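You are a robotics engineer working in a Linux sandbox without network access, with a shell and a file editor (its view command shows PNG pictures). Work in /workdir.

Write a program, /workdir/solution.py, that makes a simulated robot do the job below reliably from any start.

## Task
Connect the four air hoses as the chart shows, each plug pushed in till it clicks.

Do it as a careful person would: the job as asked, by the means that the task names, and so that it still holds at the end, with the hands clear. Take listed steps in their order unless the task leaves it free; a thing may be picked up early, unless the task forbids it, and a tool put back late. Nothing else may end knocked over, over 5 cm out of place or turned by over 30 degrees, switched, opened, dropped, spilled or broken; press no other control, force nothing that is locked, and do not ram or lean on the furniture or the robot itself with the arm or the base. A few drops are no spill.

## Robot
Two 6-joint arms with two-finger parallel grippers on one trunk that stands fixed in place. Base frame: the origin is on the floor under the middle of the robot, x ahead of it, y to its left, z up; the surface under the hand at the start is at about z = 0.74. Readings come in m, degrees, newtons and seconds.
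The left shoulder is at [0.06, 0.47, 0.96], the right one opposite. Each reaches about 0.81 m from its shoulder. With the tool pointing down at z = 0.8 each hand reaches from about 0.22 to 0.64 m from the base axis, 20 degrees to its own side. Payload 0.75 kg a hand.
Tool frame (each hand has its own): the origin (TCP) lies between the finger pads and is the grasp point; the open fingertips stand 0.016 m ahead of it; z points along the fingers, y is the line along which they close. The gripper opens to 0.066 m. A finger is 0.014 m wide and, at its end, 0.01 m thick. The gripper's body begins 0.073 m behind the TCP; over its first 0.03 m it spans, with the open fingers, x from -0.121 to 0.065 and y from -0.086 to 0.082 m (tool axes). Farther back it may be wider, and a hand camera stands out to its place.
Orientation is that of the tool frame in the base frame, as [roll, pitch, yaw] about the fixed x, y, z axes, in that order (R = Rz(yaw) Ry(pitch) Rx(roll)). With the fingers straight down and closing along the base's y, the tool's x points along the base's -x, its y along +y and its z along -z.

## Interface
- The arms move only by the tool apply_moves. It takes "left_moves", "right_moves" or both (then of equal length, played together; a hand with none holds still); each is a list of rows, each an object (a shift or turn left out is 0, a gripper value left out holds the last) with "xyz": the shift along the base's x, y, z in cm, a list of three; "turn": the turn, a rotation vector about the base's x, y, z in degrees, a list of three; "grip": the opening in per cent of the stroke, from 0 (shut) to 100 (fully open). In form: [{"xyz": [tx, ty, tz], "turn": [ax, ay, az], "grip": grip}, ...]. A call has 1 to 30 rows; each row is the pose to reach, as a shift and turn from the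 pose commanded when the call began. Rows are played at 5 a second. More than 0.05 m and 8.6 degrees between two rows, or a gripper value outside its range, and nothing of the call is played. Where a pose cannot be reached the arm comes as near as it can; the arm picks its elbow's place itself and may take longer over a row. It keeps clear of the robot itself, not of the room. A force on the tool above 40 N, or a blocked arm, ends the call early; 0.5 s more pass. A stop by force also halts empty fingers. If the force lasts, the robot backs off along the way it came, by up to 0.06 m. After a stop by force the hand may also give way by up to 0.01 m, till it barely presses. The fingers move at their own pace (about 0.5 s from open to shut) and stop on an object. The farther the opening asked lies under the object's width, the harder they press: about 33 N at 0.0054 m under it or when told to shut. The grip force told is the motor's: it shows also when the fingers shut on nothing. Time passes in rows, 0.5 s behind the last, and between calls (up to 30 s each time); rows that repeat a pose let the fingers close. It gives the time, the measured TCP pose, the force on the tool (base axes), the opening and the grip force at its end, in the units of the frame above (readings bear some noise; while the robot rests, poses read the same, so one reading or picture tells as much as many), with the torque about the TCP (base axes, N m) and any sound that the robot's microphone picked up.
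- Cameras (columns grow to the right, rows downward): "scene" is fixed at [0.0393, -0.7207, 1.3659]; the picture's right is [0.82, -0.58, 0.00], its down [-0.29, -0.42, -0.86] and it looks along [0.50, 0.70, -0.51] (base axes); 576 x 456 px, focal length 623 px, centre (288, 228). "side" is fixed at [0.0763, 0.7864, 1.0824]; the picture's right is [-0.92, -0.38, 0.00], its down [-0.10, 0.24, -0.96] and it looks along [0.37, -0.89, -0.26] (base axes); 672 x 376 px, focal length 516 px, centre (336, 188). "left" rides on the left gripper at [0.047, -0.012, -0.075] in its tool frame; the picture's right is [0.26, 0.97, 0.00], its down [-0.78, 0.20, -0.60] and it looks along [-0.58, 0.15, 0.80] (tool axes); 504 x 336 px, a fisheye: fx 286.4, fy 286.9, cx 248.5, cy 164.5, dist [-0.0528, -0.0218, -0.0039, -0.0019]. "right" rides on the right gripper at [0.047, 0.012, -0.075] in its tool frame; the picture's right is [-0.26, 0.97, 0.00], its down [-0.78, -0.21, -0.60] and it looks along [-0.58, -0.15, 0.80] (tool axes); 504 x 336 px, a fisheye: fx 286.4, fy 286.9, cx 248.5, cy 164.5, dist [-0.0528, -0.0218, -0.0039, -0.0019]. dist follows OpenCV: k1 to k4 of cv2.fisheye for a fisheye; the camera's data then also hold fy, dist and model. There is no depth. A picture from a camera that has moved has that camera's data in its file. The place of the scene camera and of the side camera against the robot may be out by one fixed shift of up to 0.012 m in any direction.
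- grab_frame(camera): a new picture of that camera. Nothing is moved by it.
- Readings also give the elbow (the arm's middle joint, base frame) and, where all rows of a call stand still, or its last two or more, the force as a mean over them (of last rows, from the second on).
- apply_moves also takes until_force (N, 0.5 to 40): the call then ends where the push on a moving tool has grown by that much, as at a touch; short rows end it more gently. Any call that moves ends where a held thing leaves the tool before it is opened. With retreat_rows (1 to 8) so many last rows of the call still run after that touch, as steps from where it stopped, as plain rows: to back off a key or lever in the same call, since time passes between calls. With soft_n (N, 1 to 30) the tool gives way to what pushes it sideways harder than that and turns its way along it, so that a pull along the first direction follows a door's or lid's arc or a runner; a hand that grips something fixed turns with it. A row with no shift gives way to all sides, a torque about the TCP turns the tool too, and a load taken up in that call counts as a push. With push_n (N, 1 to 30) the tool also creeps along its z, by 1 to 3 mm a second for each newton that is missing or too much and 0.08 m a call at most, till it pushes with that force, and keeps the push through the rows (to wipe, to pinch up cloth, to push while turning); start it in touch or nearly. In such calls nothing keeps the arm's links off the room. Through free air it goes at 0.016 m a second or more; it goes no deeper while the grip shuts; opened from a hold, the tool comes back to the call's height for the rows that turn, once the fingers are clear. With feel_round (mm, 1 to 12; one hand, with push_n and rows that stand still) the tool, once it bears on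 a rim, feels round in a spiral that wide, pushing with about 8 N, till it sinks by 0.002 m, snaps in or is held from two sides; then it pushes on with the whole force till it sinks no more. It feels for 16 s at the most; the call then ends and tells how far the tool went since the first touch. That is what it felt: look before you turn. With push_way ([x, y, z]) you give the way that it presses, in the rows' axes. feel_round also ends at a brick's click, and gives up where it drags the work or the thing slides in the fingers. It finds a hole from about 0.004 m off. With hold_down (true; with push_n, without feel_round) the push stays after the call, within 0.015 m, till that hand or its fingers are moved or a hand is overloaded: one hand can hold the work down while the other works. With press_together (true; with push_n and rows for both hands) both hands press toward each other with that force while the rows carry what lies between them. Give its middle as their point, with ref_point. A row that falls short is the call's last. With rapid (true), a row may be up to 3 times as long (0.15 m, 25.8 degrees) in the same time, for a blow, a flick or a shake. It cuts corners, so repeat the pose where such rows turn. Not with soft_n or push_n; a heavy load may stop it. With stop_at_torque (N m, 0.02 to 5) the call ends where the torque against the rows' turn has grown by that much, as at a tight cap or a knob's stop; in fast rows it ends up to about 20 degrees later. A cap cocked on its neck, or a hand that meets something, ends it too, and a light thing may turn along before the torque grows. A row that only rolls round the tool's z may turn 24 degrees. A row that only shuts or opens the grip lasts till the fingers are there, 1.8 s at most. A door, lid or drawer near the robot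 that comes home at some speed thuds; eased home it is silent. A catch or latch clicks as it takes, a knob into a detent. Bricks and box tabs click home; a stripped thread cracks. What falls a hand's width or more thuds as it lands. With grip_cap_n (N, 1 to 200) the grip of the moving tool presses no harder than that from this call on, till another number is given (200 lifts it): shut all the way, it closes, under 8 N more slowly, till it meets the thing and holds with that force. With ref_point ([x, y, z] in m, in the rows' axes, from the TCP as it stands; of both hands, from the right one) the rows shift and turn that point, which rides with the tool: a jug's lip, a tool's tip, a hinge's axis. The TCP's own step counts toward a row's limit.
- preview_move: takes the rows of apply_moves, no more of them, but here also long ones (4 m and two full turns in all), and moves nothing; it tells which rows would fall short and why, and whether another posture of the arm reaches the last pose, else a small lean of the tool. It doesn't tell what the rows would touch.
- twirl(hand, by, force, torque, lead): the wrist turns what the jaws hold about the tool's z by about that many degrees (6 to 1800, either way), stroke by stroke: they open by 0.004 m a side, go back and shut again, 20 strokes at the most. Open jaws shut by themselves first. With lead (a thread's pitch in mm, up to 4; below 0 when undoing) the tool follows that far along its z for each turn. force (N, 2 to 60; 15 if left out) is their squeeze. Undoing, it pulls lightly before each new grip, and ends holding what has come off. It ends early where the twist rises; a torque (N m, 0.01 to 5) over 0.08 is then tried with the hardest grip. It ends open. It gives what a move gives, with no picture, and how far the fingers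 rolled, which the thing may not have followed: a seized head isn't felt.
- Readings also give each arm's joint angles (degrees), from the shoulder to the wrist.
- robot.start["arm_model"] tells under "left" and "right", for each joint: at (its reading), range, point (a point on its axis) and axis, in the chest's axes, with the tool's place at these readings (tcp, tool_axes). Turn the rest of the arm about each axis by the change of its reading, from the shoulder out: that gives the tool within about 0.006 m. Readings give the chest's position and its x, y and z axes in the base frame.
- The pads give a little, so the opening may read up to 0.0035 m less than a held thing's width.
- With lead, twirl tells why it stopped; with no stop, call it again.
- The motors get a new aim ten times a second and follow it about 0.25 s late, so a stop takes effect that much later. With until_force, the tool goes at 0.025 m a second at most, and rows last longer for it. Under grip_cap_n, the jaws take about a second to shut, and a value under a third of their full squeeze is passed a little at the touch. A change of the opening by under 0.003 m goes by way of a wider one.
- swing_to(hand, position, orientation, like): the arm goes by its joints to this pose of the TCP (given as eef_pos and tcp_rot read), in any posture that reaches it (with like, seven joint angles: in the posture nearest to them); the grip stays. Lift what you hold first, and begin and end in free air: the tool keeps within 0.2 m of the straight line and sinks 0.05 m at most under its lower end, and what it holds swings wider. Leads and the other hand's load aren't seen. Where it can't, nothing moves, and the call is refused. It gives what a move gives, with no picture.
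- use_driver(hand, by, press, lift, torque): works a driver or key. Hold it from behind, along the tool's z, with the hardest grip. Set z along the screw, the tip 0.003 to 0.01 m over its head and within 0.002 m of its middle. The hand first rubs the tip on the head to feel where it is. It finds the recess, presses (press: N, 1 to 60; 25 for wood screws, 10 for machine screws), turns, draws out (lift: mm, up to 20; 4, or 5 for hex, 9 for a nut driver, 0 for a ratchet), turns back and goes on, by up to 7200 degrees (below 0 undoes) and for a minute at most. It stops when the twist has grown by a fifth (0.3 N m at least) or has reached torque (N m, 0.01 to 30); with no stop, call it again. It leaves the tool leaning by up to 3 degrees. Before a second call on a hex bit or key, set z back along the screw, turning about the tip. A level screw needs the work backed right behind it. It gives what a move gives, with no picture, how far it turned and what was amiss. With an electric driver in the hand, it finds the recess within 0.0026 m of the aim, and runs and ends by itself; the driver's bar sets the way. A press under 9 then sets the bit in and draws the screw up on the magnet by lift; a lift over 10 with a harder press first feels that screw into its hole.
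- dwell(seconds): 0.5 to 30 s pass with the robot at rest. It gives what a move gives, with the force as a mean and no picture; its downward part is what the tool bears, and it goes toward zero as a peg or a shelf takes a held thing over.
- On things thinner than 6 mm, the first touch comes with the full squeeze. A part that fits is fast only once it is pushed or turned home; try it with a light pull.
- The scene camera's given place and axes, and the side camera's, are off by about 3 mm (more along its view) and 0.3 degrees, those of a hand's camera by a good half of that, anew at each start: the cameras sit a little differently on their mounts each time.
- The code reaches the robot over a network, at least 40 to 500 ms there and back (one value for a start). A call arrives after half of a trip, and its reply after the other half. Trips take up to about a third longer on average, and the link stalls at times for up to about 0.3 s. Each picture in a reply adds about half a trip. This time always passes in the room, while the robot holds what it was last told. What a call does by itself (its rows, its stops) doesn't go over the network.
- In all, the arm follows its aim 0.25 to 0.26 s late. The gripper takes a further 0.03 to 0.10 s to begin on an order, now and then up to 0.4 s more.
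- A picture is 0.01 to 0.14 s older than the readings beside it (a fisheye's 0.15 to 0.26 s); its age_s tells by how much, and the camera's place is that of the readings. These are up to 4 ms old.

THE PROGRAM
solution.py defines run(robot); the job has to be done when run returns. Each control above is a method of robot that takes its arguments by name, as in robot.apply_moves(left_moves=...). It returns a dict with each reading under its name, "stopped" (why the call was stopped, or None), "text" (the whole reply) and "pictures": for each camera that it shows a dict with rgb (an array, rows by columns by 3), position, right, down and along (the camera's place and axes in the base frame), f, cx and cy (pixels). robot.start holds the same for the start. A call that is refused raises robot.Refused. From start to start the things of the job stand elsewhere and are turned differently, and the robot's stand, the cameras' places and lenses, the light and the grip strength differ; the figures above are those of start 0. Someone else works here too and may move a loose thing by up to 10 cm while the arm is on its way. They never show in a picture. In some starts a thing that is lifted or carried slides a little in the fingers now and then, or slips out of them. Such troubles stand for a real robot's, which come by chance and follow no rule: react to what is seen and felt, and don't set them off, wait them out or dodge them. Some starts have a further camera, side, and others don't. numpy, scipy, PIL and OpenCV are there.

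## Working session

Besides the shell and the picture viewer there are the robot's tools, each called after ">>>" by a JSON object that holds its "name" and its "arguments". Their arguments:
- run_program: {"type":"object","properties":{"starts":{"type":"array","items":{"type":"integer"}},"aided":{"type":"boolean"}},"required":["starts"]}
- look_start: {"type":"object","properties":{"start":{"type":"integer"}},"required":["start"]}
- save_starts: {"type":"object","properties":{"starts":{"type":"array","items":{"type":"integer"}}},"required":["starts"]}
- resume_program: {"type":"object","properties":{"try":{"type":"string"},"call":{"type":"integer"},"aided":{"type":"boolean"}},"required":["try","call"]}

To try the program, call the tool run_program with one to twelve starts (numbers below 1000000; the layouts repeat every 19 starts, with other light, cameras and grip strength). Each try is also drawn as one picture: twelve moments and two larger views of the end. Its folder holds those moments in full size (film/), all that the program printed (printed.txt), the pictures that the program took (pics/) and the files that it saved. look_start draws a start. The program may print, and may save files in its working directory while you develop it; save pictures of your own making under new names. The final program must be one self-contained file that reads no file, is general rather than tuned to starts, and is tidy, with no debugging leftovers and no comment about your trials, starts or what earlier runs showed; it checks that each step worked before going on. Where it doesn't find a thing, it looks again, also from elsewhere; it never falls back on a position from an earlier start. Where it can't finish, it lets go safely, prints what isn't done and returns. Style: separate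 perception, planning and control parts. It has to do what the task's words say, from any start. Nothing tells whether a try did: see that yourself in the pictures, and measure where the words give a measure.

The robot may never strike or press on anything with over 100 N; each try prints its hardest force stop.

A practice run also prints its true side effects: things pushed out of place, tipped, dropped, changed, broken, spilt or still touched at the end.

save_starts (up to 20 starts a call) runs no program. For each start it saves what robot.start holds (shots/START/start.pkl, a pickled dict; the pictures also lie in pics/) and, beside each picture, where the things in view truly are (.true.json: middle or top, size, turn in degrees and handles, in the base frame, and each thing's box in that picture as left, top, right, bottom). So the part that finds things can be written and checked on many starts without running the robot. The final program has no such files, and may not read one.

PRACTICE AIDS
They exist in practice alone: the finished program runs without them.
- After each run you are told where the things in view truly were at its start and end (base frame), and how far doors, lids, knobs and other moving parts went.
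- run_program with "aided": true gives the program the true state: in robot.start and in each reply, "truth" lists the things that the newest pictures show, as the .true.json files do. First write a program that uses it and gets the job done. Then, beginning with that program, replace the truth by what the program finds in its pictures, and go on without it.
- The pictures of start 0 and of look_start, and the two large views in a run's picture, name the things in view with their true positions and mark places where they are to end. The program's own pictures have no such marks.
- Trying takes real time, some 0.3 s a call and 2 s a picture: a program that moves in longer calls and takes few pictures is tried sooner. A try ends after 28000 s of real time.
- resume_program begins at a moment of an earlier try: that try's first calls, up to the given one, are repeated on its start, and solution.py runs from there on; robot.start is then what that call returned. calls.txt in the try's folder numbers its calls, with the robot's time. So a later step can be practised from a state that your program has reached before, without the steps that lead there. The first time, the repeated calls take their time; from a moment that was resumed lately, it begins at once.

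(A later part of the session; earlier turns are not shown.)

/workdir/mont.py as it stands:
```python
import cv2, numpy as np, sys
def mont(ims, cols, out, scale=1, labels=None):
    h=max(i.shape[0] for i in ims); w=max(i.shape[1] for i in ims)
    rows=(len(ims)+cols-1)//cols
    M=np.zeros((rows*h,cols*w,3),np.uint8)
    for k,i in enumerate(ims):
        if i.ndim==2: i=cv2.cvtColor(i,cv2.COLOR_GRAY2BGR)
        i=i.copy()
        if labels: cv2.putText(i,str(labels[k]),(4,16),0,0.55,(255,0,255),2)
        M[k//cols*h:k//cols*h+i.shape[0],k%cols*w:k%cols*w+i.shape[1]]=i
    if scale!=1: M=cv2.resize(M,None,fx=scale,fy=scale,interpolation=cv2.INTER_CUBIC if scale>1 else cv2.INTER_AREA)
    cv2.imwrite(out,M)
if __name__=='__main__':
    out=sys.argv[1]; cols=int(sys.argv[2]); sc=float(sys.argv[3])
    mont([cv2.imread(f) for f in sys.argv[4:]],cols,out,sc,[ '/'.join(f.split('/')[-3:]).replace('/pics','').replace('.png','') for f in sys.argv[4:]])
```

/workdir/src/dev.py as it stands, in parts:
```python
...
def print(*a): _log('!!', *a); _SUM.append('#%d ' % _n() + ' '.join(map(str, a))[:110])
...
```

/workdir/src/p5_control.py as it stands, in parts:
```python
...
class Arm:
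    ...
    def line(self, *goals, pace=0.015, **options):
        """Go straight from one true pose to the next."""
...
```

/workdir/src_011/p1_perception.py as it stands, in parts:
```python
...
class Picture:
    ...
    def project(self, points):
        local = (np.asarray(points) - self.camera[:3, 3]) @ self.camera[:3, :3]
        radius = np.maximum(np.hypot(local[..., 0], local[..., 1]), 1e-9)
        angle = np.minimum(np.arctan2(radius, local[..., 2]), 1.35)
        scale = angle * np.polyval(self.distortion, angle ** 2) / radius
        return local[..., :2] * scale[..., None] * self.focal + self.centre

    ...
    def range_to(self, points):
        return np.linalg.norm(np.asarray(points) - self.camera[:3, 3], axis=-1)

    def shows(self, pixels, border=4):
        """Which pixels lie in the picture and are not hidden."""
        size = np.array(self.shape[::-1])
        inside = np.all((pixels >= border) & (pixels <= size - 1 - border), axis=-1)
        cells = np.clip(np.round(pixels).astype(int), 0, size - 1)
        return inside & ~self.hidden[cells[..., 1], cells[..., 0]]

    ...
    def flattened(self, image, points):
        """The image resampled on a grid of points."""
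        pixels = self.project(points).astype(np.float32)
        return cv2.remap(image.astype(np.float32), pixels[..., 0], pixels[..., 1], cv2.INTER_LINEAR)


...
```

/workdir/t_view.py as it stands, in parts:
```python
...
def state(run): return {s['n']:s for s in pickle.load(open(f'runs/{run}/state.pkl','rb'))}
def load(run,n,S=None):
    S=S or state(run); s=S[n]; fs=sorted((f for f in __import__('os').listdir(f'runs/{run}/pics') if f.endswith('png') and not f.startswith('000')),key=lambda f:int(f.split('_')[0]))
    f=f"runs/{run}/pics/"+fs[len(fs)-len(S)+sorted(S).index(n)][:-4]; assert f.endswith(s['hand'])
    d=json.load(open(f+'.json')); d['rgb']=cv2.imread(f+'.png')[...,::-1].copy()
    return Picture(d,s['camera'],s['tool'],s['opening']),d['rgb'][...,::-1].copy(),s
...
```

```bash
cd /workdir; cat > t_calls.py <<'EOF'
import pickle,sys,numpy as np
np.set_printoptions(precision=1,suppress=True,linewidth=200)
L=pickle.load(open(f'runs/{sys.argv[1]}/log.pkl','rb'))
for n in range(int(sys.argv[2]),int(sys.argv[3])+1):
    k,a,r=L[n]
    if k=='grab_frame': continue
    h='left' if 'left_moves' in a or a.get('hand')=='left' else 'right'
    rows=a.get(h+'_moves')
    print(n,k,h[0],len(rows) if rows else '', np.array(rows[-1].get('xyz',[0])) if rows else '',np.array(rows[-1].get('turn',[0])) if rows else '','t %.1f'%r['time_s'],np.array(r[h+'_eef_pos'])*1000,r[h+'_joint angles'],np.array(r[h+'_wrist_force']),(r['stopped'] or '')[:60], [l[:150] for l in r['text'].splitlines() if 'short' in l or 'reach' in l])
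EOF
python3 t_calls.py 013_start37 129 136; python3 t_calls.py 013_start21 263 270;  python3 t_calls.py 013_start21 280 296
```

```text
129 apply_moves r 10 [  0.1   5.3 -14.7] [ 28.5  -6.9 -26.8] t 276.5 [ 329.7 -309.2  818.2] [15.4, 7.1, 0.0, 142.8, 65.3, 27.4, -104.2] [2.8 0.5 2.9]  []
131 apply_moves r 4 [ 1.7  2.4 -3.5] [ 0.5 -2.1 -0.2] t 279.1 [ 342.2 -288.8  780.9] [19.2, 17.1, 0.0, 140.4, 86.8, 23.3, -123.9] [-4.3 -3.4  5. ]  []
133 apply_moves r 6 [ 0.6  0.9 -1.7] [ 0.2 -0.6 -0.3] t 282.3 [ 346.8 -280.4  764.5] [20.9, 21.2, 0.0, 139.1, 96.5, 22.1, -132.4] [-5.3 -1.9  4.3]  []
134 apply_moves r 2 [0] [0] t 283.5 [ 347.  -279.3  764.6] [20.8, 21.3, 0.0, 139.1, 97.4, 22.6, -133.7] [-2.9 -1.   4.4]  []
135 swing_to r    t 284.5 [ 347.  -279.6  764.1] [20.8, 21.4, 0.0, 139.1, 97.6, 22.6, -134.2] [-0.4  0.9  3.8]  []
136 apply_moves r 4 [-1.4 -1.9  4.5] [-0.1 -0.   0.7] t 286.0 [ 330.9 -298.3  802.9] [18.0, 10.8, 0.0, 142.7, 75.2, 24.4, -113.6] [ 6.3  3.2 -7.2]  []
263 apply_moves r 29 [ 7.  12.8  4.4] [ -5.2  64.8 161.9] t 524.7 [347.6 -84.8 838.2] [56.0, 39.6, 0.0, 73.9, -6.9, 76.1, 21.6] [ -7.2 -10.3   1. ]  []
264 apply_moves r 25 [ 6.3  8.3 -4.4] [   9.8   -3.1 -154.5] t 530.3 [413.7   0.4 795.3] [51.9, 54.3, 0.0, 53.8, 3.8, 64.7, 168.6] [-1.7 -0.3  2.9]  []
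266 apply_moves r 14 [-6.9 -8.8 -1.6] [-42.9  21.8   2.1] t 532.5 [413.9   1.5 787.7] [52.6, 69.9, 0.0, 23.8, 1.3, 89.7, 170.2] [6.6 8.4 1.1]  ['right hand out of reach, approached as far as the arm can: row 5 (row 5: joint 2 at its end (1 is at the shoulder); short by 0.005 m and 2.0 degrees)']
267 apply_moves r 2 [0] [0] t 535.3 [413.1   0.4 783.4] [52.7, 69.9, 0.0, 24.7, 1.3, 89.1, 170.2] [10.2 13.5 -2.1]  []
268 swing_to r    t 536.1 [412.   -0.8 778.5] [52.7, 70.4, 0.0, 24.8, 1.3, 89.1, 170.2] [0.3 1.3 3.3]  []
269 apply_moves r 5 [0.2 0.4 5.4] [ 0.8 -0.9  0.6] t 537.8 [413.6   1.  830.4] [52.7, 70.6, 0.0, 14.3, 1.1, 98.7, 170.0] [-3.7 -5.7  1.5]  []
270 swing_to r    t 538.8 [411.7  -1.3 821.6] [52.7, 71.1, 0.0, 15.1, 1.1, 98.5, 170.1] [-4.7 -7.   1.3]  []
280 apply_moves l 5 [-0.1 -0.2  4. ] [-0.9 -0.4 -0.3] t 562.1 [382.7 -21.6 786.6] [58.9, 44.0, 0.0, 80.7, -13.5, 29.1, 21.7] [  5.  -10.4  -7.9]  []
282 apply_moves l 12 [-7.4 -8.  -1.9] [ 1.2  1.6 29.7] t 566.4 [358.8 -73.1 779. ] [68.8, 60.3, 0.0, 49.3, -28.1, 60.4, 66.1] [ 1.3 21.9  3.6]  []
283 swing_to l    t 568.2 [362.3 -67.7 772.3] [68.3, 60.7, 0.0, 49.7, -28.3, 60.3, 66.2] [ 2.1 -1.5  3.4]  []
284 apply_moves l 29 [-0.1 29.8  2.1] [ -2.6   1.1 -55.2] t 573.3 [365.  106.5 848.7] [44.2, 21.4, 0.0, 108.0, 28.1, 30.7, -44.7] [-0.2 -5.1 -3. ] stopped in row 22 (left hand): the force on the tool passed  []
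285 swing_to l    t 575.1 [362.9 102.8 847.4] [44.7, 21.6, 0.0, 107.9, 28.1, 30.4, -44.7] [ 3.9 -5.8  0.5]  []
286 apply_moves l 16 [ -5.4 -16.8  -5.9] [ 2.2 -5.1 39.9] t 578.2 [394.9  13.7 822.7] [60.2, 42.1, 0.0, 75.2, -24.7, 50.0, 50.8] [  9.6 -11.7  -4.6] stopped in row 13 (left hand): the arm was blocked; the comm []
287 apply_moves l 2 [0] [0] t 579.4 [392.3  12.2 823.3] [60.4, 41.8, 0.0, 75.6, -24.6, 49.5, 50.8] [  8.8 -12.2  -5.2]  []
288 swing_to l    t 580.2 [391.8  14.3 818.9] [60.3, 42.2, 0.0, 75.6, -24.4, 49.7, 50.5] [ 0.4 -0.7  3.3]  []
289 apply_moves l 6 [-1.8 -0.1  6.1] [-2.  -0.9 -0.3] t 582.2 [376.2  17.1 861.4] [61.8, 36.1, 0.0, 78.2, -23.9, 52.7, 50.7] [  7.5 -11.8  -4.9]  []
290 apply_moves l 6 [-11.8   0.7   9.9] [-1.  24.9 19.6] t 584.2 [257.   21.4 961. ] [66.4, 27.6, 0.0, 69.5, -0.2, 82.7, 63.2] [ 0.8 -1.3 -5.6]  []
293 apply_moves l 14 [ 8.2 34.4 -1.8] [  3.7  -2.1 -90.1] t 589.5 [336.7 358.2 959.2] [22.3, -7.8, 0.0, 118.5, -0.5, 69.4, -70.2] [ 8.8 -3.8  0.8]  []
294 apply_moves r 15 [  5.4  35.3 -13.3] [19.   5.  93.6] t 593.2 [391.1  -6.6 821.8] [48.4, 61.8, 0.0, 35.5, 17.5, 89.8, -134.9] [-15.1 -16.2   0.9]  []
295 swing_to r    t 594.1 [390.3  -7.5 817.8] [48.4, 62.2, 0.0, 35.5, 17.5, 89.9, -135.0] [0.3 1.  4.2]  []
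296 apply_moves r 27 [-7.3 -5.5 13.3] [  9.7 -14.5 175.8] t 600.2 [318.1 -61.7 939.5] [61.3, 23.5, 0.0, 81.0, -9.2, 70.7, 66.1] [ 7.3 14.3  0.9]  []
```

```bash
cd /workdir; python3 t_view.py 013_start21:250,252,275,277,281,292; python3 - <<'EOF'
import pickle,numpy as np
L=pickle.load(open('runs/013_start21/log.pkl','rb'))
print(L[0][2]['arm_model']['right']['range'], L[0][2]['arm_model']['left']['range'])
print(L[294][2]['text'][:900])
EOF
grep "STEP\|known\|!!\|LAY\|PUSH" runs/013_start21/log.txt | sed 's/ 0\.7[45][0-9] / /g; s/ l[0-9]\.[0-9]//g; s/0\.74[0-9]*) //; s/pitch [-0-9.]*//' | cut -c1-200 | head -32
```

```text
[[-175.0, 175.0], [-104.0, 70.0], [0.0, 0.0], [2.0, 178.0], [-175.0, 175.0], [-105.0, 126.0], [-175.0, 175.0]] [[-175.0, 175.0], [-104.0, 70.0], [0.0, 0.0], [2.0, 178.0], [-175.0, 175.0], [-105.0, 126.0], [-175.0, 175.0]]
time_s: 593.2
left_eef_pos: [0.3363, 0.3584, 0.959]
left_tcp_rot: [-180.0, -0.5, 87.3]
left_wrist_force: [7.3, -3.0, 0.7]
left_torque: [0.05, 0.21, 0.04]
left_width: 0.0658
left_grasp_force: 0.1
left_joint angles: [22.3, -7.8, 0.0, 118.6, -0.5, 69.4, -70.2]
left_elbow: [0.0758, 0.461, 1.2645]
right_eef_pos: [0.3911, -0.0066, 0.8218]
right_tcp_rot: [-172.6, 17.5, 3.3]
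right_wrist_force: [-15.1, -16.2, 0.9]
right_torque: [0.13, -0.24, -0.08]
right_width: 0.0401
right_grasp_force: 0.0
right_joint angles: [48.4, 61.8, 0.0, 35.5, 17.5, 89.8, -134.9]
right_elbow: [0.2532, -0.25, 1.0521]
right joints allow a turn about the tool's z of: [310.0, -40.0]
chest position: [0.0, 0.0001, 0.9599]
chest axes: [[1.0, 0.0, 0.0], [0.0, 1.0, 0.0], [0.0, 0.0, 1.0]]
stops so far: 2, the hardest at 40 N
STEP #38 ('red', '(0.4534 0.1551 yaw -65.3 ', "(1, 'left', 0.031, 22, 7, 0) cost 1.0 direct 1")
   known r1 0.453 0.155 -65; r5 0.400 0.131 -69; b0 0.433 -0.025 -111; b4 0.379 -0.004 -111; g7 0.334 -0.066 97; g3 0.277 -0.072 96; y6 0.342 -0.208 100; y2 0.286 -0.216 98 stale []
  PUSH True [14.91  0.62  0.06]
STEP #62 ('blue', '(0.4342 -0.0263 yaw -110.2 ', "(0, 'left', 0.031, 22, 14, 0) cost 2.2 direct 1")
   known r5 0.401 0.131 -67; b0 0.434 -0.026 -110; b4 0.382 -0.006 -110; g7 0.335 -0.067 97; g3 0.279 -0.074 97; y6 0.343 -0.209 98; y2 0.287 -0.217 99 stale []
  LAY (0.3600 0.0450 yaw -140.8 
STEP #80 ('blue', '(0.3685 0.0412 yaw -138.5 ', "(0, 'left', 0.024, 28, 0, 0) cost 1.8 direct 1")
   known b0 0.368 0.041 -138; b4 0.383 -0.007 -90; g7 0.337 -0.068 98; g3 0.280 -0.075 97; y6 0.345 -0.211 97; y2 0.289 -0.219 99; r5 0.414 0.099 -58 stale []
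  PUSH True [13.    0.67  0.53]
!! press_seated (0, 'blue', np.float64(0.011691443065272311))
  PUSH True [11.5   0.04  0.92]
STEP #114 ('green', '(0.3343 -0.0667 yaw 98.3 ', "(7, 'right', 0.031, 22, 0, 0) cost 0.3 direct 1")
   known b4 0.372 0.004 -91; g7 0.334 -0.067 98; g3 0.278 -0.074 97; y6 0.342 -0.209 98; y2 0.286 -0.217 99; r5 0.412 0.099 -56 stale []
  PUSH True [13.42  0.41  0.54]
STEP #137 ('yellow', '(0.2982 -0.2341 yaw 65.9 ', "(6, 'right', 0.028, 28, 28, 0) cost 10.7 direct 0")
   known b4 0.371 0.004 -91; g3 0.294 -0.091 87; y2 0.286 -0.220 73; r5 0.412 0.099 -56; y6 0.298 -0.234 66 stale []
!! Setback: the yellow plug isn't where it was.
STEP #143 ('red', '(0.4123 0.0988 yaw -55.7 ', "(5, 'left', 0.031, 22, 0, 0) cost 4.3 direct 0")
   known b4 0.372 0.003 -92; g3 0.294 -0.091 87; y2 0.286 -0.220 74; r5 0.412 0.099 -56; y6 0.299 -0.234 65 stale []
  LAY (0.3900 -0.0600 yaw -41.0 
STEP #159 ('red', '(0.3940 -0.0591 yaw -46.3 ', "(5, 'right', 0.031, 28, 0, 0) cost 0.0 direct 1")
   known b4 0.371 0.005 -94; g3 0.293 -0.090 86; y2 0.285 -0.218 72; r5 0.394 -0.059 -46; y6 0.298 -0.234 65 stale []
  PUSH True [13.49  0.18  0.57]
STEP #182 ('yellow', '(0.2982 -0.2338 yaw 65.0 ', "(6, 'right', 0.028, 22, 28, 0) cost 11.5 direct 0")
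   known b4 0.371 0.004 -94; g3 0.293 -0.090 86; y2 0.286 -0.220 72; y6 0.298 -0.234 65 stale []
!! Setback: the yellow plug isn't where it was.
STEP #188 ('blue', '(0.3714 0.0058 yaw -93.0 ', "(4, 'left', 0.031, 35, 0, 0) cost 1.2 direct 1")
   known b4 0.371 0.006 -93; g3 0.293 -0.089 86; y2 0.285 -0.217 69; y6 0.299 -0.232 63 stale []
  PUSH True [13.32  0.26  0.11]
STEP #211 ('green', '(0.2932 -0.0898 yaw 85.7 ', "(3, 'right', 0.031, 28, 0, 0) cost 0.0 direct 1")
   known g3 0.293 -0.090 86; y2 0.285 -0.218 72; y6 0.298 -0.232 57 stale []
  PUSH True [14.17 -0.01  0.46]
```

View /workdir/v/a.png

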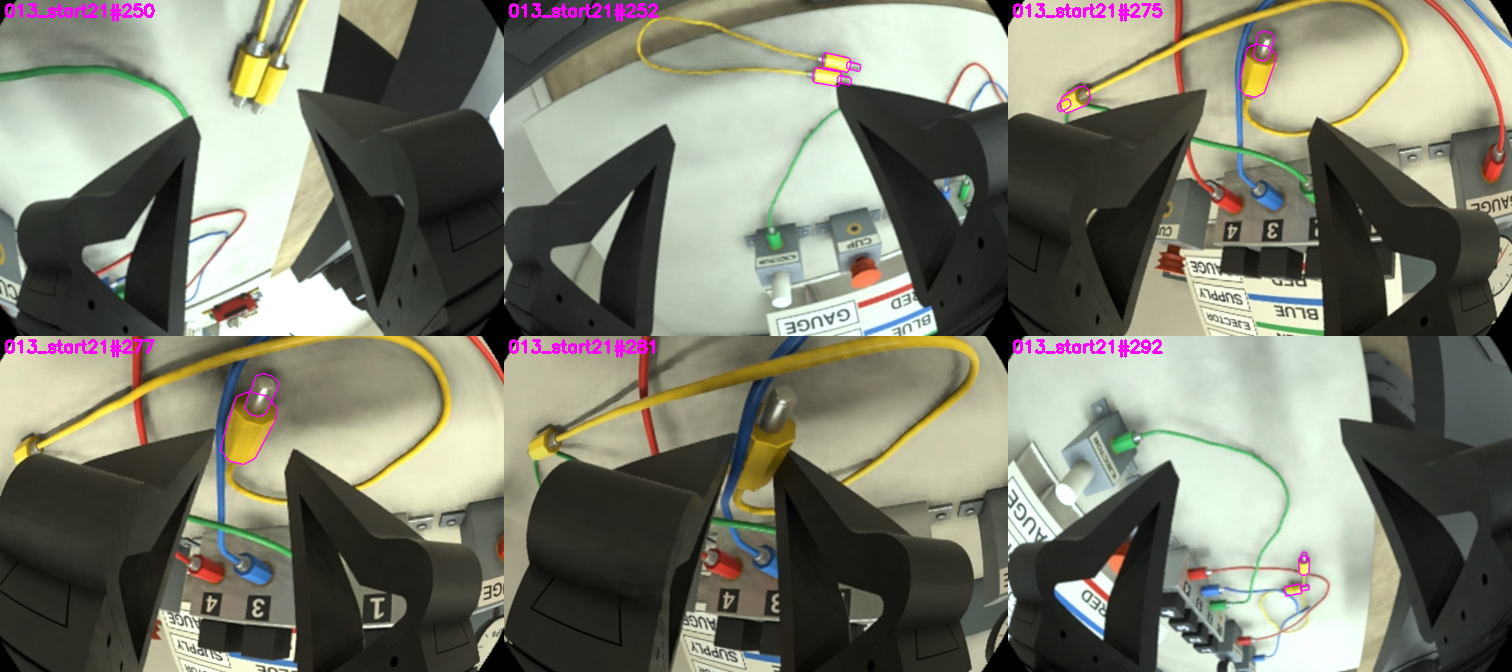

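```bash
cd /workdir; grep -h -B3 "isn't where\|isn't between" runs/013_start{33,29,32,25,27}/log.txt | grep -o "#[0-9]* \(plugs\|locate\|r \|l \)\|!!.*" | tr '\n' ' ' | sed 's/!!/\n!!/g' | cut -c1-150; for s in 33 29 32 25 27; do echo; echo $s; grep -o "#[0-9]* Setback: the [a-z]* plug isn't [a-z]*" runs/013_start$s/printed.txt | tr '\n' ';'; done; grep "STEP\|known\|!!\|LAY\|PUSH" runs/013_start33/log.txt | sed 's/ 0\.7[45][0-9] / /g; s/ l[0-9]\.[0-9]//g; s/0\.74[0-9]*) //; s/pitch [-0-9.]*//' | cut -c1-170 | head -62
```

```text
#143 r  #144 locate #144 plugs 
!! Setback: the yellow plug isn't where it was. #194 r  #195 locate #195 plugs 
!! Setback: the yellow plug isn't where it was. #242 r  #243 locate #243 plugs 
!! Setback: the yellow plug isn't where it was. #248 r  #249 locate #249 plugs 
!! Setback: the green plug isn't where it was. #289 r  #290 locate #290 plugs 
!! Setback: the yellow plug isn't where it was. #308 r  #309 locate #309 plugs 
!! Setback: the yellow plug isn't where it was. #222 r  #223 locate #223 plugs 
!! Setback: the yellow plug isn't where it was. #249 l  #251 l  
!! Setback: the blue plug isn't between the fingers. #174 r  #175 locate #175 plugs 
!! Setback: the green plug isn't where it was. #184 r  #187 r  
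!! Setback: the yellow plug isn't between the fingers. #241 r  #243 r  
!! Setback: the green plug isn't between the fingers. #389 r  #390 locate #390 plugs 
!! Setback: the green plug isn't where it was. 

33
#195 Setback: the yellow plug isn't where;#243 Setback: the yellow plug isn't where;#249 Setback: the green plug isn't where;#290 Setback: the yellow plug isn't where;#309 Setback: the yellow plug isn't where;
29
#223 Setback: the yellow plug isn't where;
32
#252 Setback: the blue plug isn't between;
25
#390 Setback: the green plug isn't where;
27
!! Setback: the right arm didn't get where it should.
STEP #54 ('green', '(0.4679 -0.1316 yaw 99.1 ', "(7, 'right', 0.028, 8, -21, 0) cost 9.8 direct 0")
   known r1 0.443 0.095 -71; g7 0.468 -0.132 99; r5 0.391 0.077 -71; g3 0.412 -0.139 97; b4 0.317 -0.068 -73; y6 0.362 -0.157 93; y2 0.306 -0.160 93; b0 0.374 -0.048 -73 
  LAY (0.3450 0.0300 yaw 112.8 
STEP #71 ('green', '(0.3829 -0.0920 yaw 88.3 ', "(7, 'right', 0.031, 28, 0, 0) cost 0.4 direct 1")
   known r5 0.391 0.081 -70; b4 0.319 -0.066 -71; y6 0.360 -0.158 94; y2 0.304 -0.161 93; b0 0.371 -0.049 -79; r1 0.444 0.101 -70; g7 0.383 -0.092 88; g3 0.338 0.028 121 
  PUSH True [12.92  1.65 -0.34]
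STEP #98 ('red', '(0.4469 0.1019 yaw -70.9 ', "(1, 'left', 0.031, 28, 7, 0) cost 0.7 direct 1")
   known b4 0.321 -0.067 -72; y6 0.362 -0.156 93; y2 0.306 -0.161 93; r1 0.447 0.102 -71; r5 0.394 0.082 -70; g3 0.377 -0.133 112; b0 0.394 -0.118 -77 stale []
  PUSH True [14.1   0.5  -0.32]
STEP #125 ('blue', '(0.3931 -0.1198 yaw -76.6 ', "(0, 'left', 0.028, 35, -28, 15) cost 13.1 direct 0")
   known r5 0.392 0.081 -69; g3 0.375 -0.134 111; b0 0.393 -0.120 -77; y6 0.362 -0.156 92; y2 0.306 -0.158 93; b4 0.321 -0.063 -72 stale []
!! Setback: the left arm: stopped in row 5 (left hand): the held thing left the tool; the commanded pose is now the measured one.
STEP #140 ('yellow', '(0.3621 -0.1550 yaw 91.5 ', "(6, 'right', 0.028, 35, -14, 0) cost 3.5 direct 1")
   known r5 0.397 0.053 -64; g3 0.377 -0.133 110; b0 0.393 -0.119 -69; y6 0.362 -0.155 91; y2 0.306 -0.158 94; b4 0.321 -0.064 -72 stale []
!! Setback: the yellow plug isn't where it was.
STEP #149 ('blue', '(0.3957 -0.1226 yaw -66.6 ', "(0, 'left', 0.028, 35, -28, 0) cost 11.5 direct 0")
   known g3 0.379 -0.135 114; y6 0.364 -0.157 93; y2 0.308 -0.160 94; b4 0.323 -0.065 -73; b0 0.396 -0.123 -67; r5 0.394 0.053 -62 stale []
  LAY (0.3750 -0.0750 yaw -70.0 
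STEP #167 ('blue', '(0.3788 -0.0750 yaw -87.9 ', "(0, 'left', 0.031, 28, 0, 0) cost 0.0 direct 1")
   known g3 0.377 -0.134 112; y6 0.363 -0.156 91; y2 0.306 -0.159 93; b4 0.321 -0.067 -82; b0 0.379 -0.075 -88; r5 0.399 0.049 -62 stale []
  PUSH True [12.09  0.37  0.53]
STEP #191 ('yellow', '(0.3621 -0.1551 yaw 91.7 ', "(6, 'right', 0.028, 35, -14, 0) cost 5.2 direct 1")
   known g3 0.376 -0.133 112; y6 0.362 -0.155 92; y2 0.305 -0.158 93; b4 0.322 -0.051 -80; r5 0.402 0.047 -61 stale []
!! Setback: the yellow plug isn't where it was.
STEP #199 ('red', '(0.4011 0.0467 yaw -61.6 ', "(5, 'left', 0.031, 28, 0, 0) cost 4.0 direct 0")
   known g3 0.376 -0.133 111; y6 0.362 -0.156 92; y2 0.305 -0.159 93; b4 0.321 -0.052 -80; r5 0.401 0.047 -62 stale []
  LAY (0.3900 -0.0750 yaw -31.7 
STEP #216 ('red', '(0.3891 -0.0733 yaw -35.6 ', "(5, 'right', 0.031, 28, 0, 0) cost 0.0 direct 1")
   known g3 0.374 -0.135 109; y6 0.361 -0.157 90; y2 0.305 -0.160 93; b4 0.321 -0.053 -79; r5 0.389 -0.073 -36 stale []
  PUSH True [13.3   0.04  0.73]
STEP #239 ('yellow', '(0.3618 -0.1553 yaw 92.6 ', "(6, 'right', 0.028, 35, -14, 0) cost 6.9 direct 1")
   known g3 0.376 -0.132 111; y6 0.362 -0.155 93; y2 0.305 -0.158 93; b4 0.322 -0.051 -79 stale []
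!! Setback: the yellow plug isn't where it was.
STEP #247 ('green', '(0.3756 -0.1330 yaw 111.6 ', "(3, 'right', 0.028, 16, 21, 30) cost 17.4 direct 0")
   known g3 0.376 -0.133 112; y6 0.362 -0.156 91; y2 0.305 -0.159 93; b4 0.321 -0.052 -80 stale []
!! Setback: the green plug isn't where it was.
STEP #251 ('yellow', '(0.3612 -0.1564 yaw 92.4 ', "(6, 'right', 0.028, 28, -14, 0) cost 4.6 direct 1")
   known g3 0.375 -0.134 112; y6 0.361 -0.156 92; y2 0.305 -0.160 93; b4 0.321 -0.053 -80 stale []
!! Setback: there is no place to lay the yellow plug down.
!! Setback: there is no place to lay the yellow plug down.
!! Setback: there is no place to lay the yellow plug down.
STEP #264 ('blue', '(0.3218 -0.0527 yaw -79.8 ', "(4, 'right', 0.028, 22, 0, 0) cost 5.5 direct 1")
   known g3 0.376 -0.134 112; y6 0.360 -0.153 94; y2 0.306 -0.159 93; b4 0.322 -0.053 -80 stale []
  PUSH True [12.96 -0.74  0.4 ]
STEP #286 ('yellow', '(0.3052 -0.1603 yaw 93.3 ', "(2, 'right', 0.031, 28, 0, 0) cost 0.0 direct 1")
   known g3 0.376 -0.136 107; y6 0.360 -0.154 94; y2 0.305 -0.160 93 stale []
!! Setback: the yellow plug isn't where it was.
STEP #294 ('green', '(0.3758 -0.1329 yaw 111.9 ', "(3, 'right', 0.028, 16, 21, 30) cost 19.2 direct 0")
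   known g3 0.376 -0.133 112; y6 0.360 -0.153 92; y2 0.305 -0.159 93 stale []
!! Setback: the right arm: stopped in row 2 (right hand): the held thing left the tool; the commanded pose is now the measured one.
STEP #305 ('yellow', '(0.3589 -0.1545 yaw 94.6 ', "(6, 'right', 0.028, 35, -14, 0) cost 9.1 direct 1")
   known g3 0.374 -0.136 115; y6 0.359 -0.154 95; y2 0.306 -0.160 93 stale []
!! Setback: the yellow plug isn't where it was.
STEP #313 ('yellow', '(0.3057 -0.1596 yaw 93.2 ', "(2, 'right', 0.031, 22, 0, 0) cost 0.8 direct 1")
   known g3 0.374 -0.135 117; y6 0.359 -0.154 95; y2 0.306 -0.160 93 stale []
  PUSH True [13.1  -0.03  0.07]
STEP #335 ('green', '(0.3856 -0.1422 yaw 100.6 ', "(3, 'right', 0.028, 28, 0, 0) cost 6.2 direct 1")
   known g3 0.386 -0.142 101; y6 0.351 -0.117 -19 stale []
  PUSH True [13.84 -0.24  0.61]
STEP #357 ('yellow', '(0.3628 -0.1397 yaw -51.5 ', "(6, 'right', 0.031, 28, 0, 0) cost 0.0 direct 1")
   known y6 0.363 -0.140 -52 stale []
```

```bash
cd /workdir; python3 t_view.py 013_start33:144,243,249,290 013_start29:223 013_start25:175,390,186 013_start32:252
```

```text
(no output)
```

View /workdir/v/a.png

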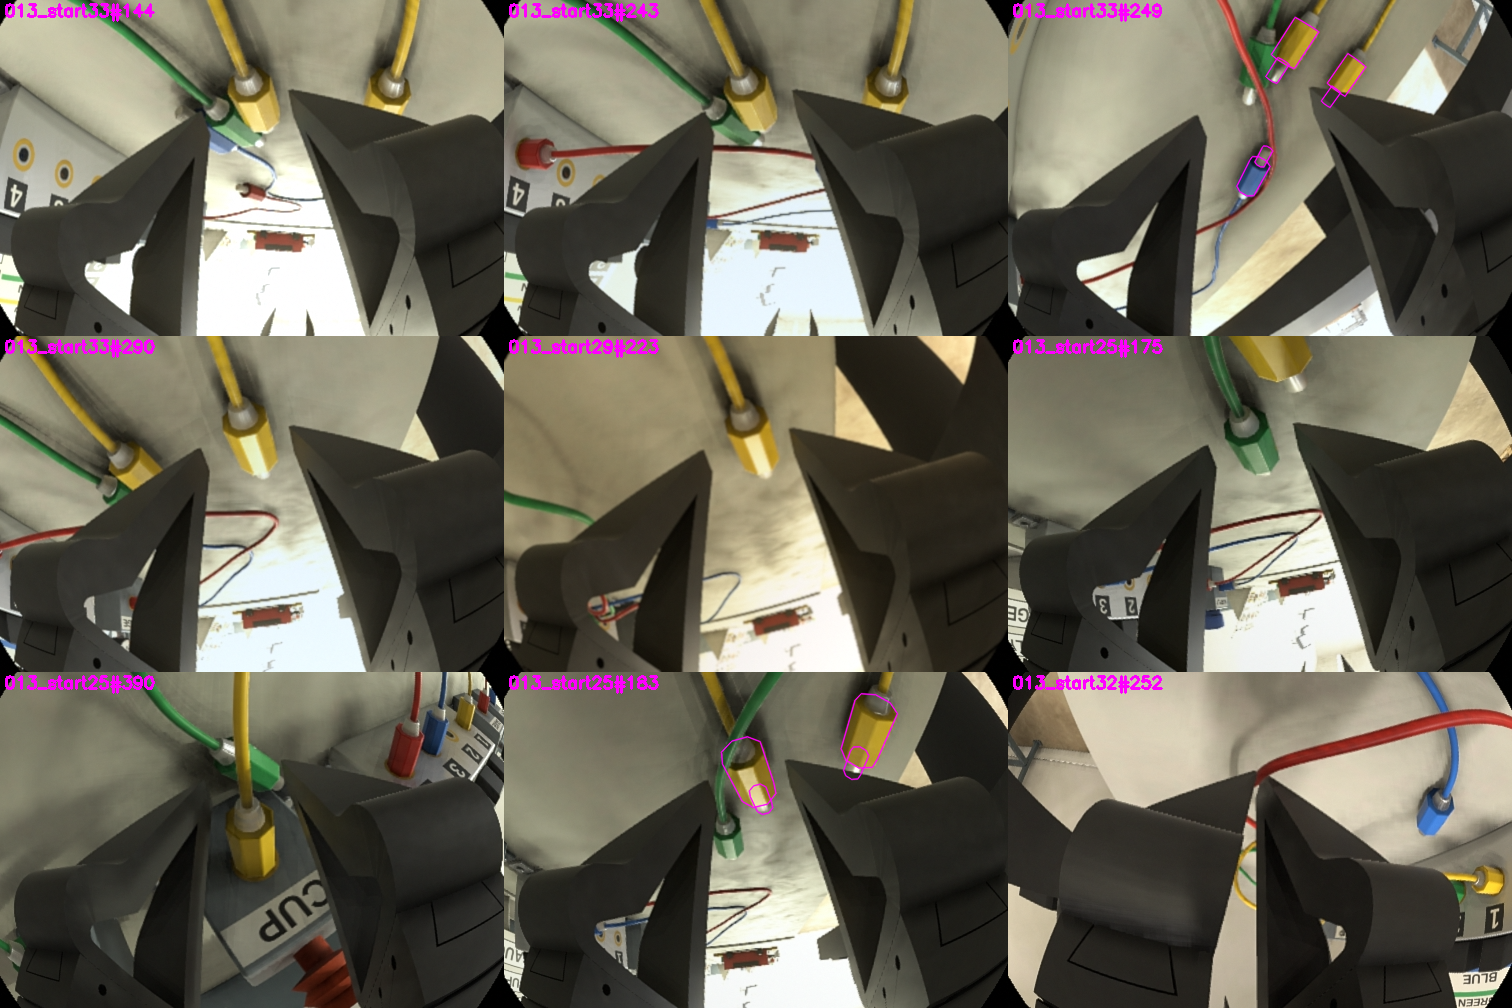

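```bash
cd /workdir; cat t_dbg.py; cat t_rec.py | head -20; for a in "013_start33 144 yellow" "013_start33 243 yellow" "013_start33 290 yellow" "013_start29 223 yellow" "013_start25 175 green"; do echo == $a; python3 t_dbg.py $a; cp v/a.png v/d_$(echo $a | tr ' ' _).png; done
```

```text
from t_view import *
run,n,colour=sys.argv[1],int(sys.argv[2]),sys.argv[3]
pic,im,s=load(run,n)
b=Bench(); b.home=s['home']; cov=b._standing_things(pic,s['fixture'])
_f=fit_outline
def fit_outline_dbg(*a,**k):
    r=_f(*a,**k); print('fit',r and (r.support,r.edges,r.pose[:3,3])); return r
find_lying_plugs.__globals__['fit_outline']=fit_outline_dbg
_m=match_barrel
def m(*a): 
    r=_m(*a); print('match',r[1],r[2]); return r
find_lying_plugs.__globals__['match_barrel']=m
print(find_lying_plugs(pic,colour,~cov))
g=lambda m:cv2.cvtColor((m*255).astype(np.uint8),cv2.COLOR_GRAY2BGR)
mont([im,g(pic.masks[colour]),g(cov),g(np.clip(pic.layers[colour],0,1))],2,'v/a.png',1,['','mask','cov','layer'])
import pickle,sys,os
exec(''.join(open('src/'+f).read() for f in sorted(os.listdir('src')) if f[0]=='p'))
np.set_printoptions(precision=2,suppress=True,linewidth=200)
class R: pass
def read_pose(s,h): return frame(Rotation.from_euler('xyz',s[h+'_tcp_rot'],degrees=True).as_matrix(),s[h+'_eef_pos'])
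def chains(s):
    chest=frame(nearest_rotation(np.array(s['chest axes']).T),s['chest position']); return {h:Chain(s['arm_model'][h],chest) for h in HANDS}
def moves(run):
    L=pickle.load(open(f'runs/{run}/log.pkl','rb')); ch=chains(L[0][2]); C={h:read_pose(L[0][2],h) for h in HANDS}; out=[]; last=L[0][2]
    for n,(k,a,r) in enumerate(L):
        if k=='swing_to': C[a['hand']]=frame(Rotation.from_euler('xyz',a['orientation'],degrees=True).as_matrix(),a['position'])
        if k=='apply_moves':
            for h in HANDS:
                if h+'_moves' in a:
                    P=[frame(turn(np.radians(w.get('turn',[0,0,0])),1.0)@C[h][:3,:3],C[h][:3,3]+np.array(w.get('xyz',[0,0,0]))/100) for w in a[h+'_moves']]
                    aims=np.array([ch[h].solve(p) for p in [C[h]]+P]); C[h]=read_pose(r,h) if r['stopped'] else P[-1]
                    out.append(dict(n=n,h=h,aims=aims,q0=ch[h].solve(read_pose(last,h)),q=ch[h].solve(read_pose(r,h)),qr=np.radians(r[h+'_joint angles'])[Chain.JOINTS],F=np.array(r.get(h+'_mean force') or r[h+'_wrist_force']),T=np.array(r[h+'_torque']),ch=ch[h],stopped=r['stopped']))
        if 'left_eef_pos' in r: last=r
    return out
if __name__=='__main__':
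== 013_start33 144 yellow
match [385. 102.] 0.5235527809307605
fit (0.7777777777777778, 21, array([ 0.31, -0.16,  0.75]))
[]
== 013_start33 243 yellow
[]
== 013_start33 290 yellow
match [143. 139.] 0.5595650024715768
fit (0.6818181818181818, 15, array([ 0.36, -0.15,  0.75]))
fit (0.7894736842105263, 15, array([ 0.36, -0.16,  0.75]))
[]
== 013_start29 223 yellow
[]
== 013_start25 175 green
[]
```

```bash
cd /workdir; python3 - <<'EOF'
import cv2,glob
from mont import mont
mont([cv2.imread(f) for f in ['v/d_013_start33_290_yellow.png','v/d_013_start25_175_green.png']],2,'v/a.png',0.75)
EOF
```

```text
(no output)
```

View /workdir/v/a.png

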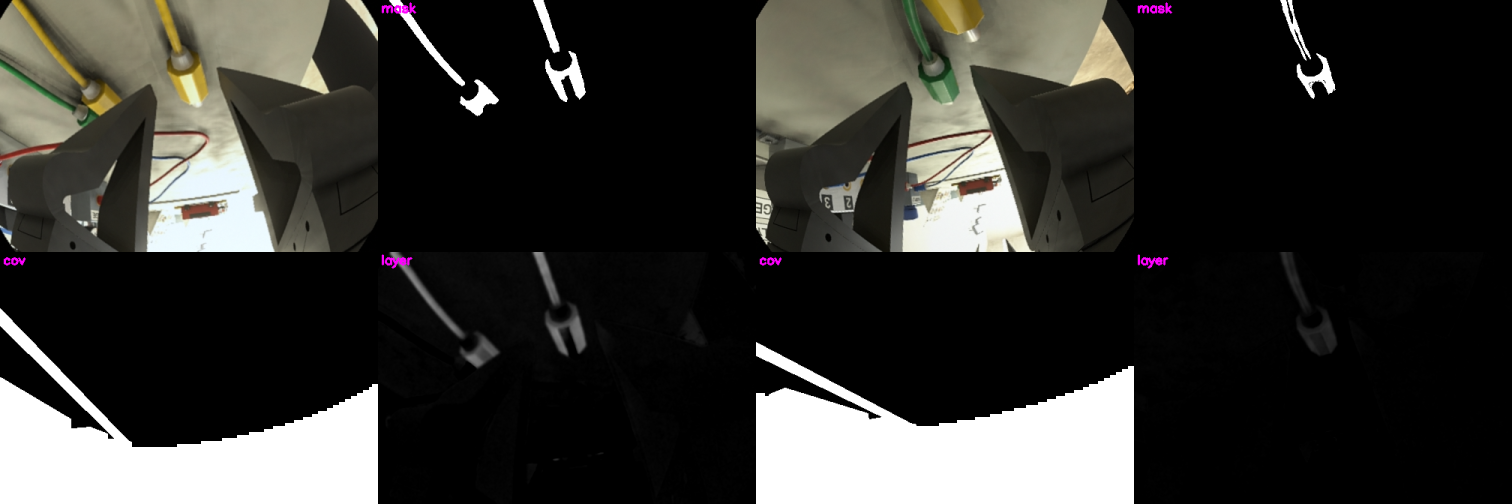

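```bash
cd /workdir; cat > t_edge.py <<'EOF'
from t_view import *
ims=[];lab=[]
for run in sys.argv[1:]:
    S=state(run)
    # picture that shows the most of x 0.2..0.32
    xs,ys=np.meshgrid(np.arange(0.62,0.12,-0.002),np.arange(0.7,-0.7,-0.002),indexing='ij'); G=np.dstack([xs,ys,0*xs+0.74])
    acc=np.zeros(G.shape); wsum=np.zeros(G.shape[:2])+1e-6
    for n in sorted(S):
        s=S[n]
        if s['camera'][2,3]<0.98 or n<15: continue
        pic,im,s=load(run,n,S); px=pic.project(G); ok=pic.shows(px)&(pic.range_to(G)<0.55)
        w=ok/pic.range_to(G)**6; acc+=w[...,None]*np.dstack([pic.flattened(im[...,c],G) for c in range(3)]); wsum+=w
        if wsum.astype(bool).mean()>0.99 and n>150: break
    out=(acc/wsum[...,None]).astype(np.uint8)
    for x in (0.2,0.25,0.3): r=int((0.62-x)/0.002); cv2.line(out,(0,r),(700,r),(255,0,255),1)
    ims.append(out); lab.append(run+' %.3f %.3f'%tuple(s['fixture'][:2,3]))
mont(ims,2,'v/a.png',1,lab)
EOF
python3 t_edge.py 013_start28 013_start37 013_start21 013_start22 013_start26 013_start33; grep -h -A1 "heard: snap" runs/013*/log.txt | grep -o "press [0-9]*" | sort | uniq -c; grep -h "heard" runs/01*/log.txt | sed 's/.*heard/heard/' | sort | uniq -c
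```

```text
     75 press 14
      4 press 19
      1 press 9
      1 heard to click.
    145 heard: snap
```

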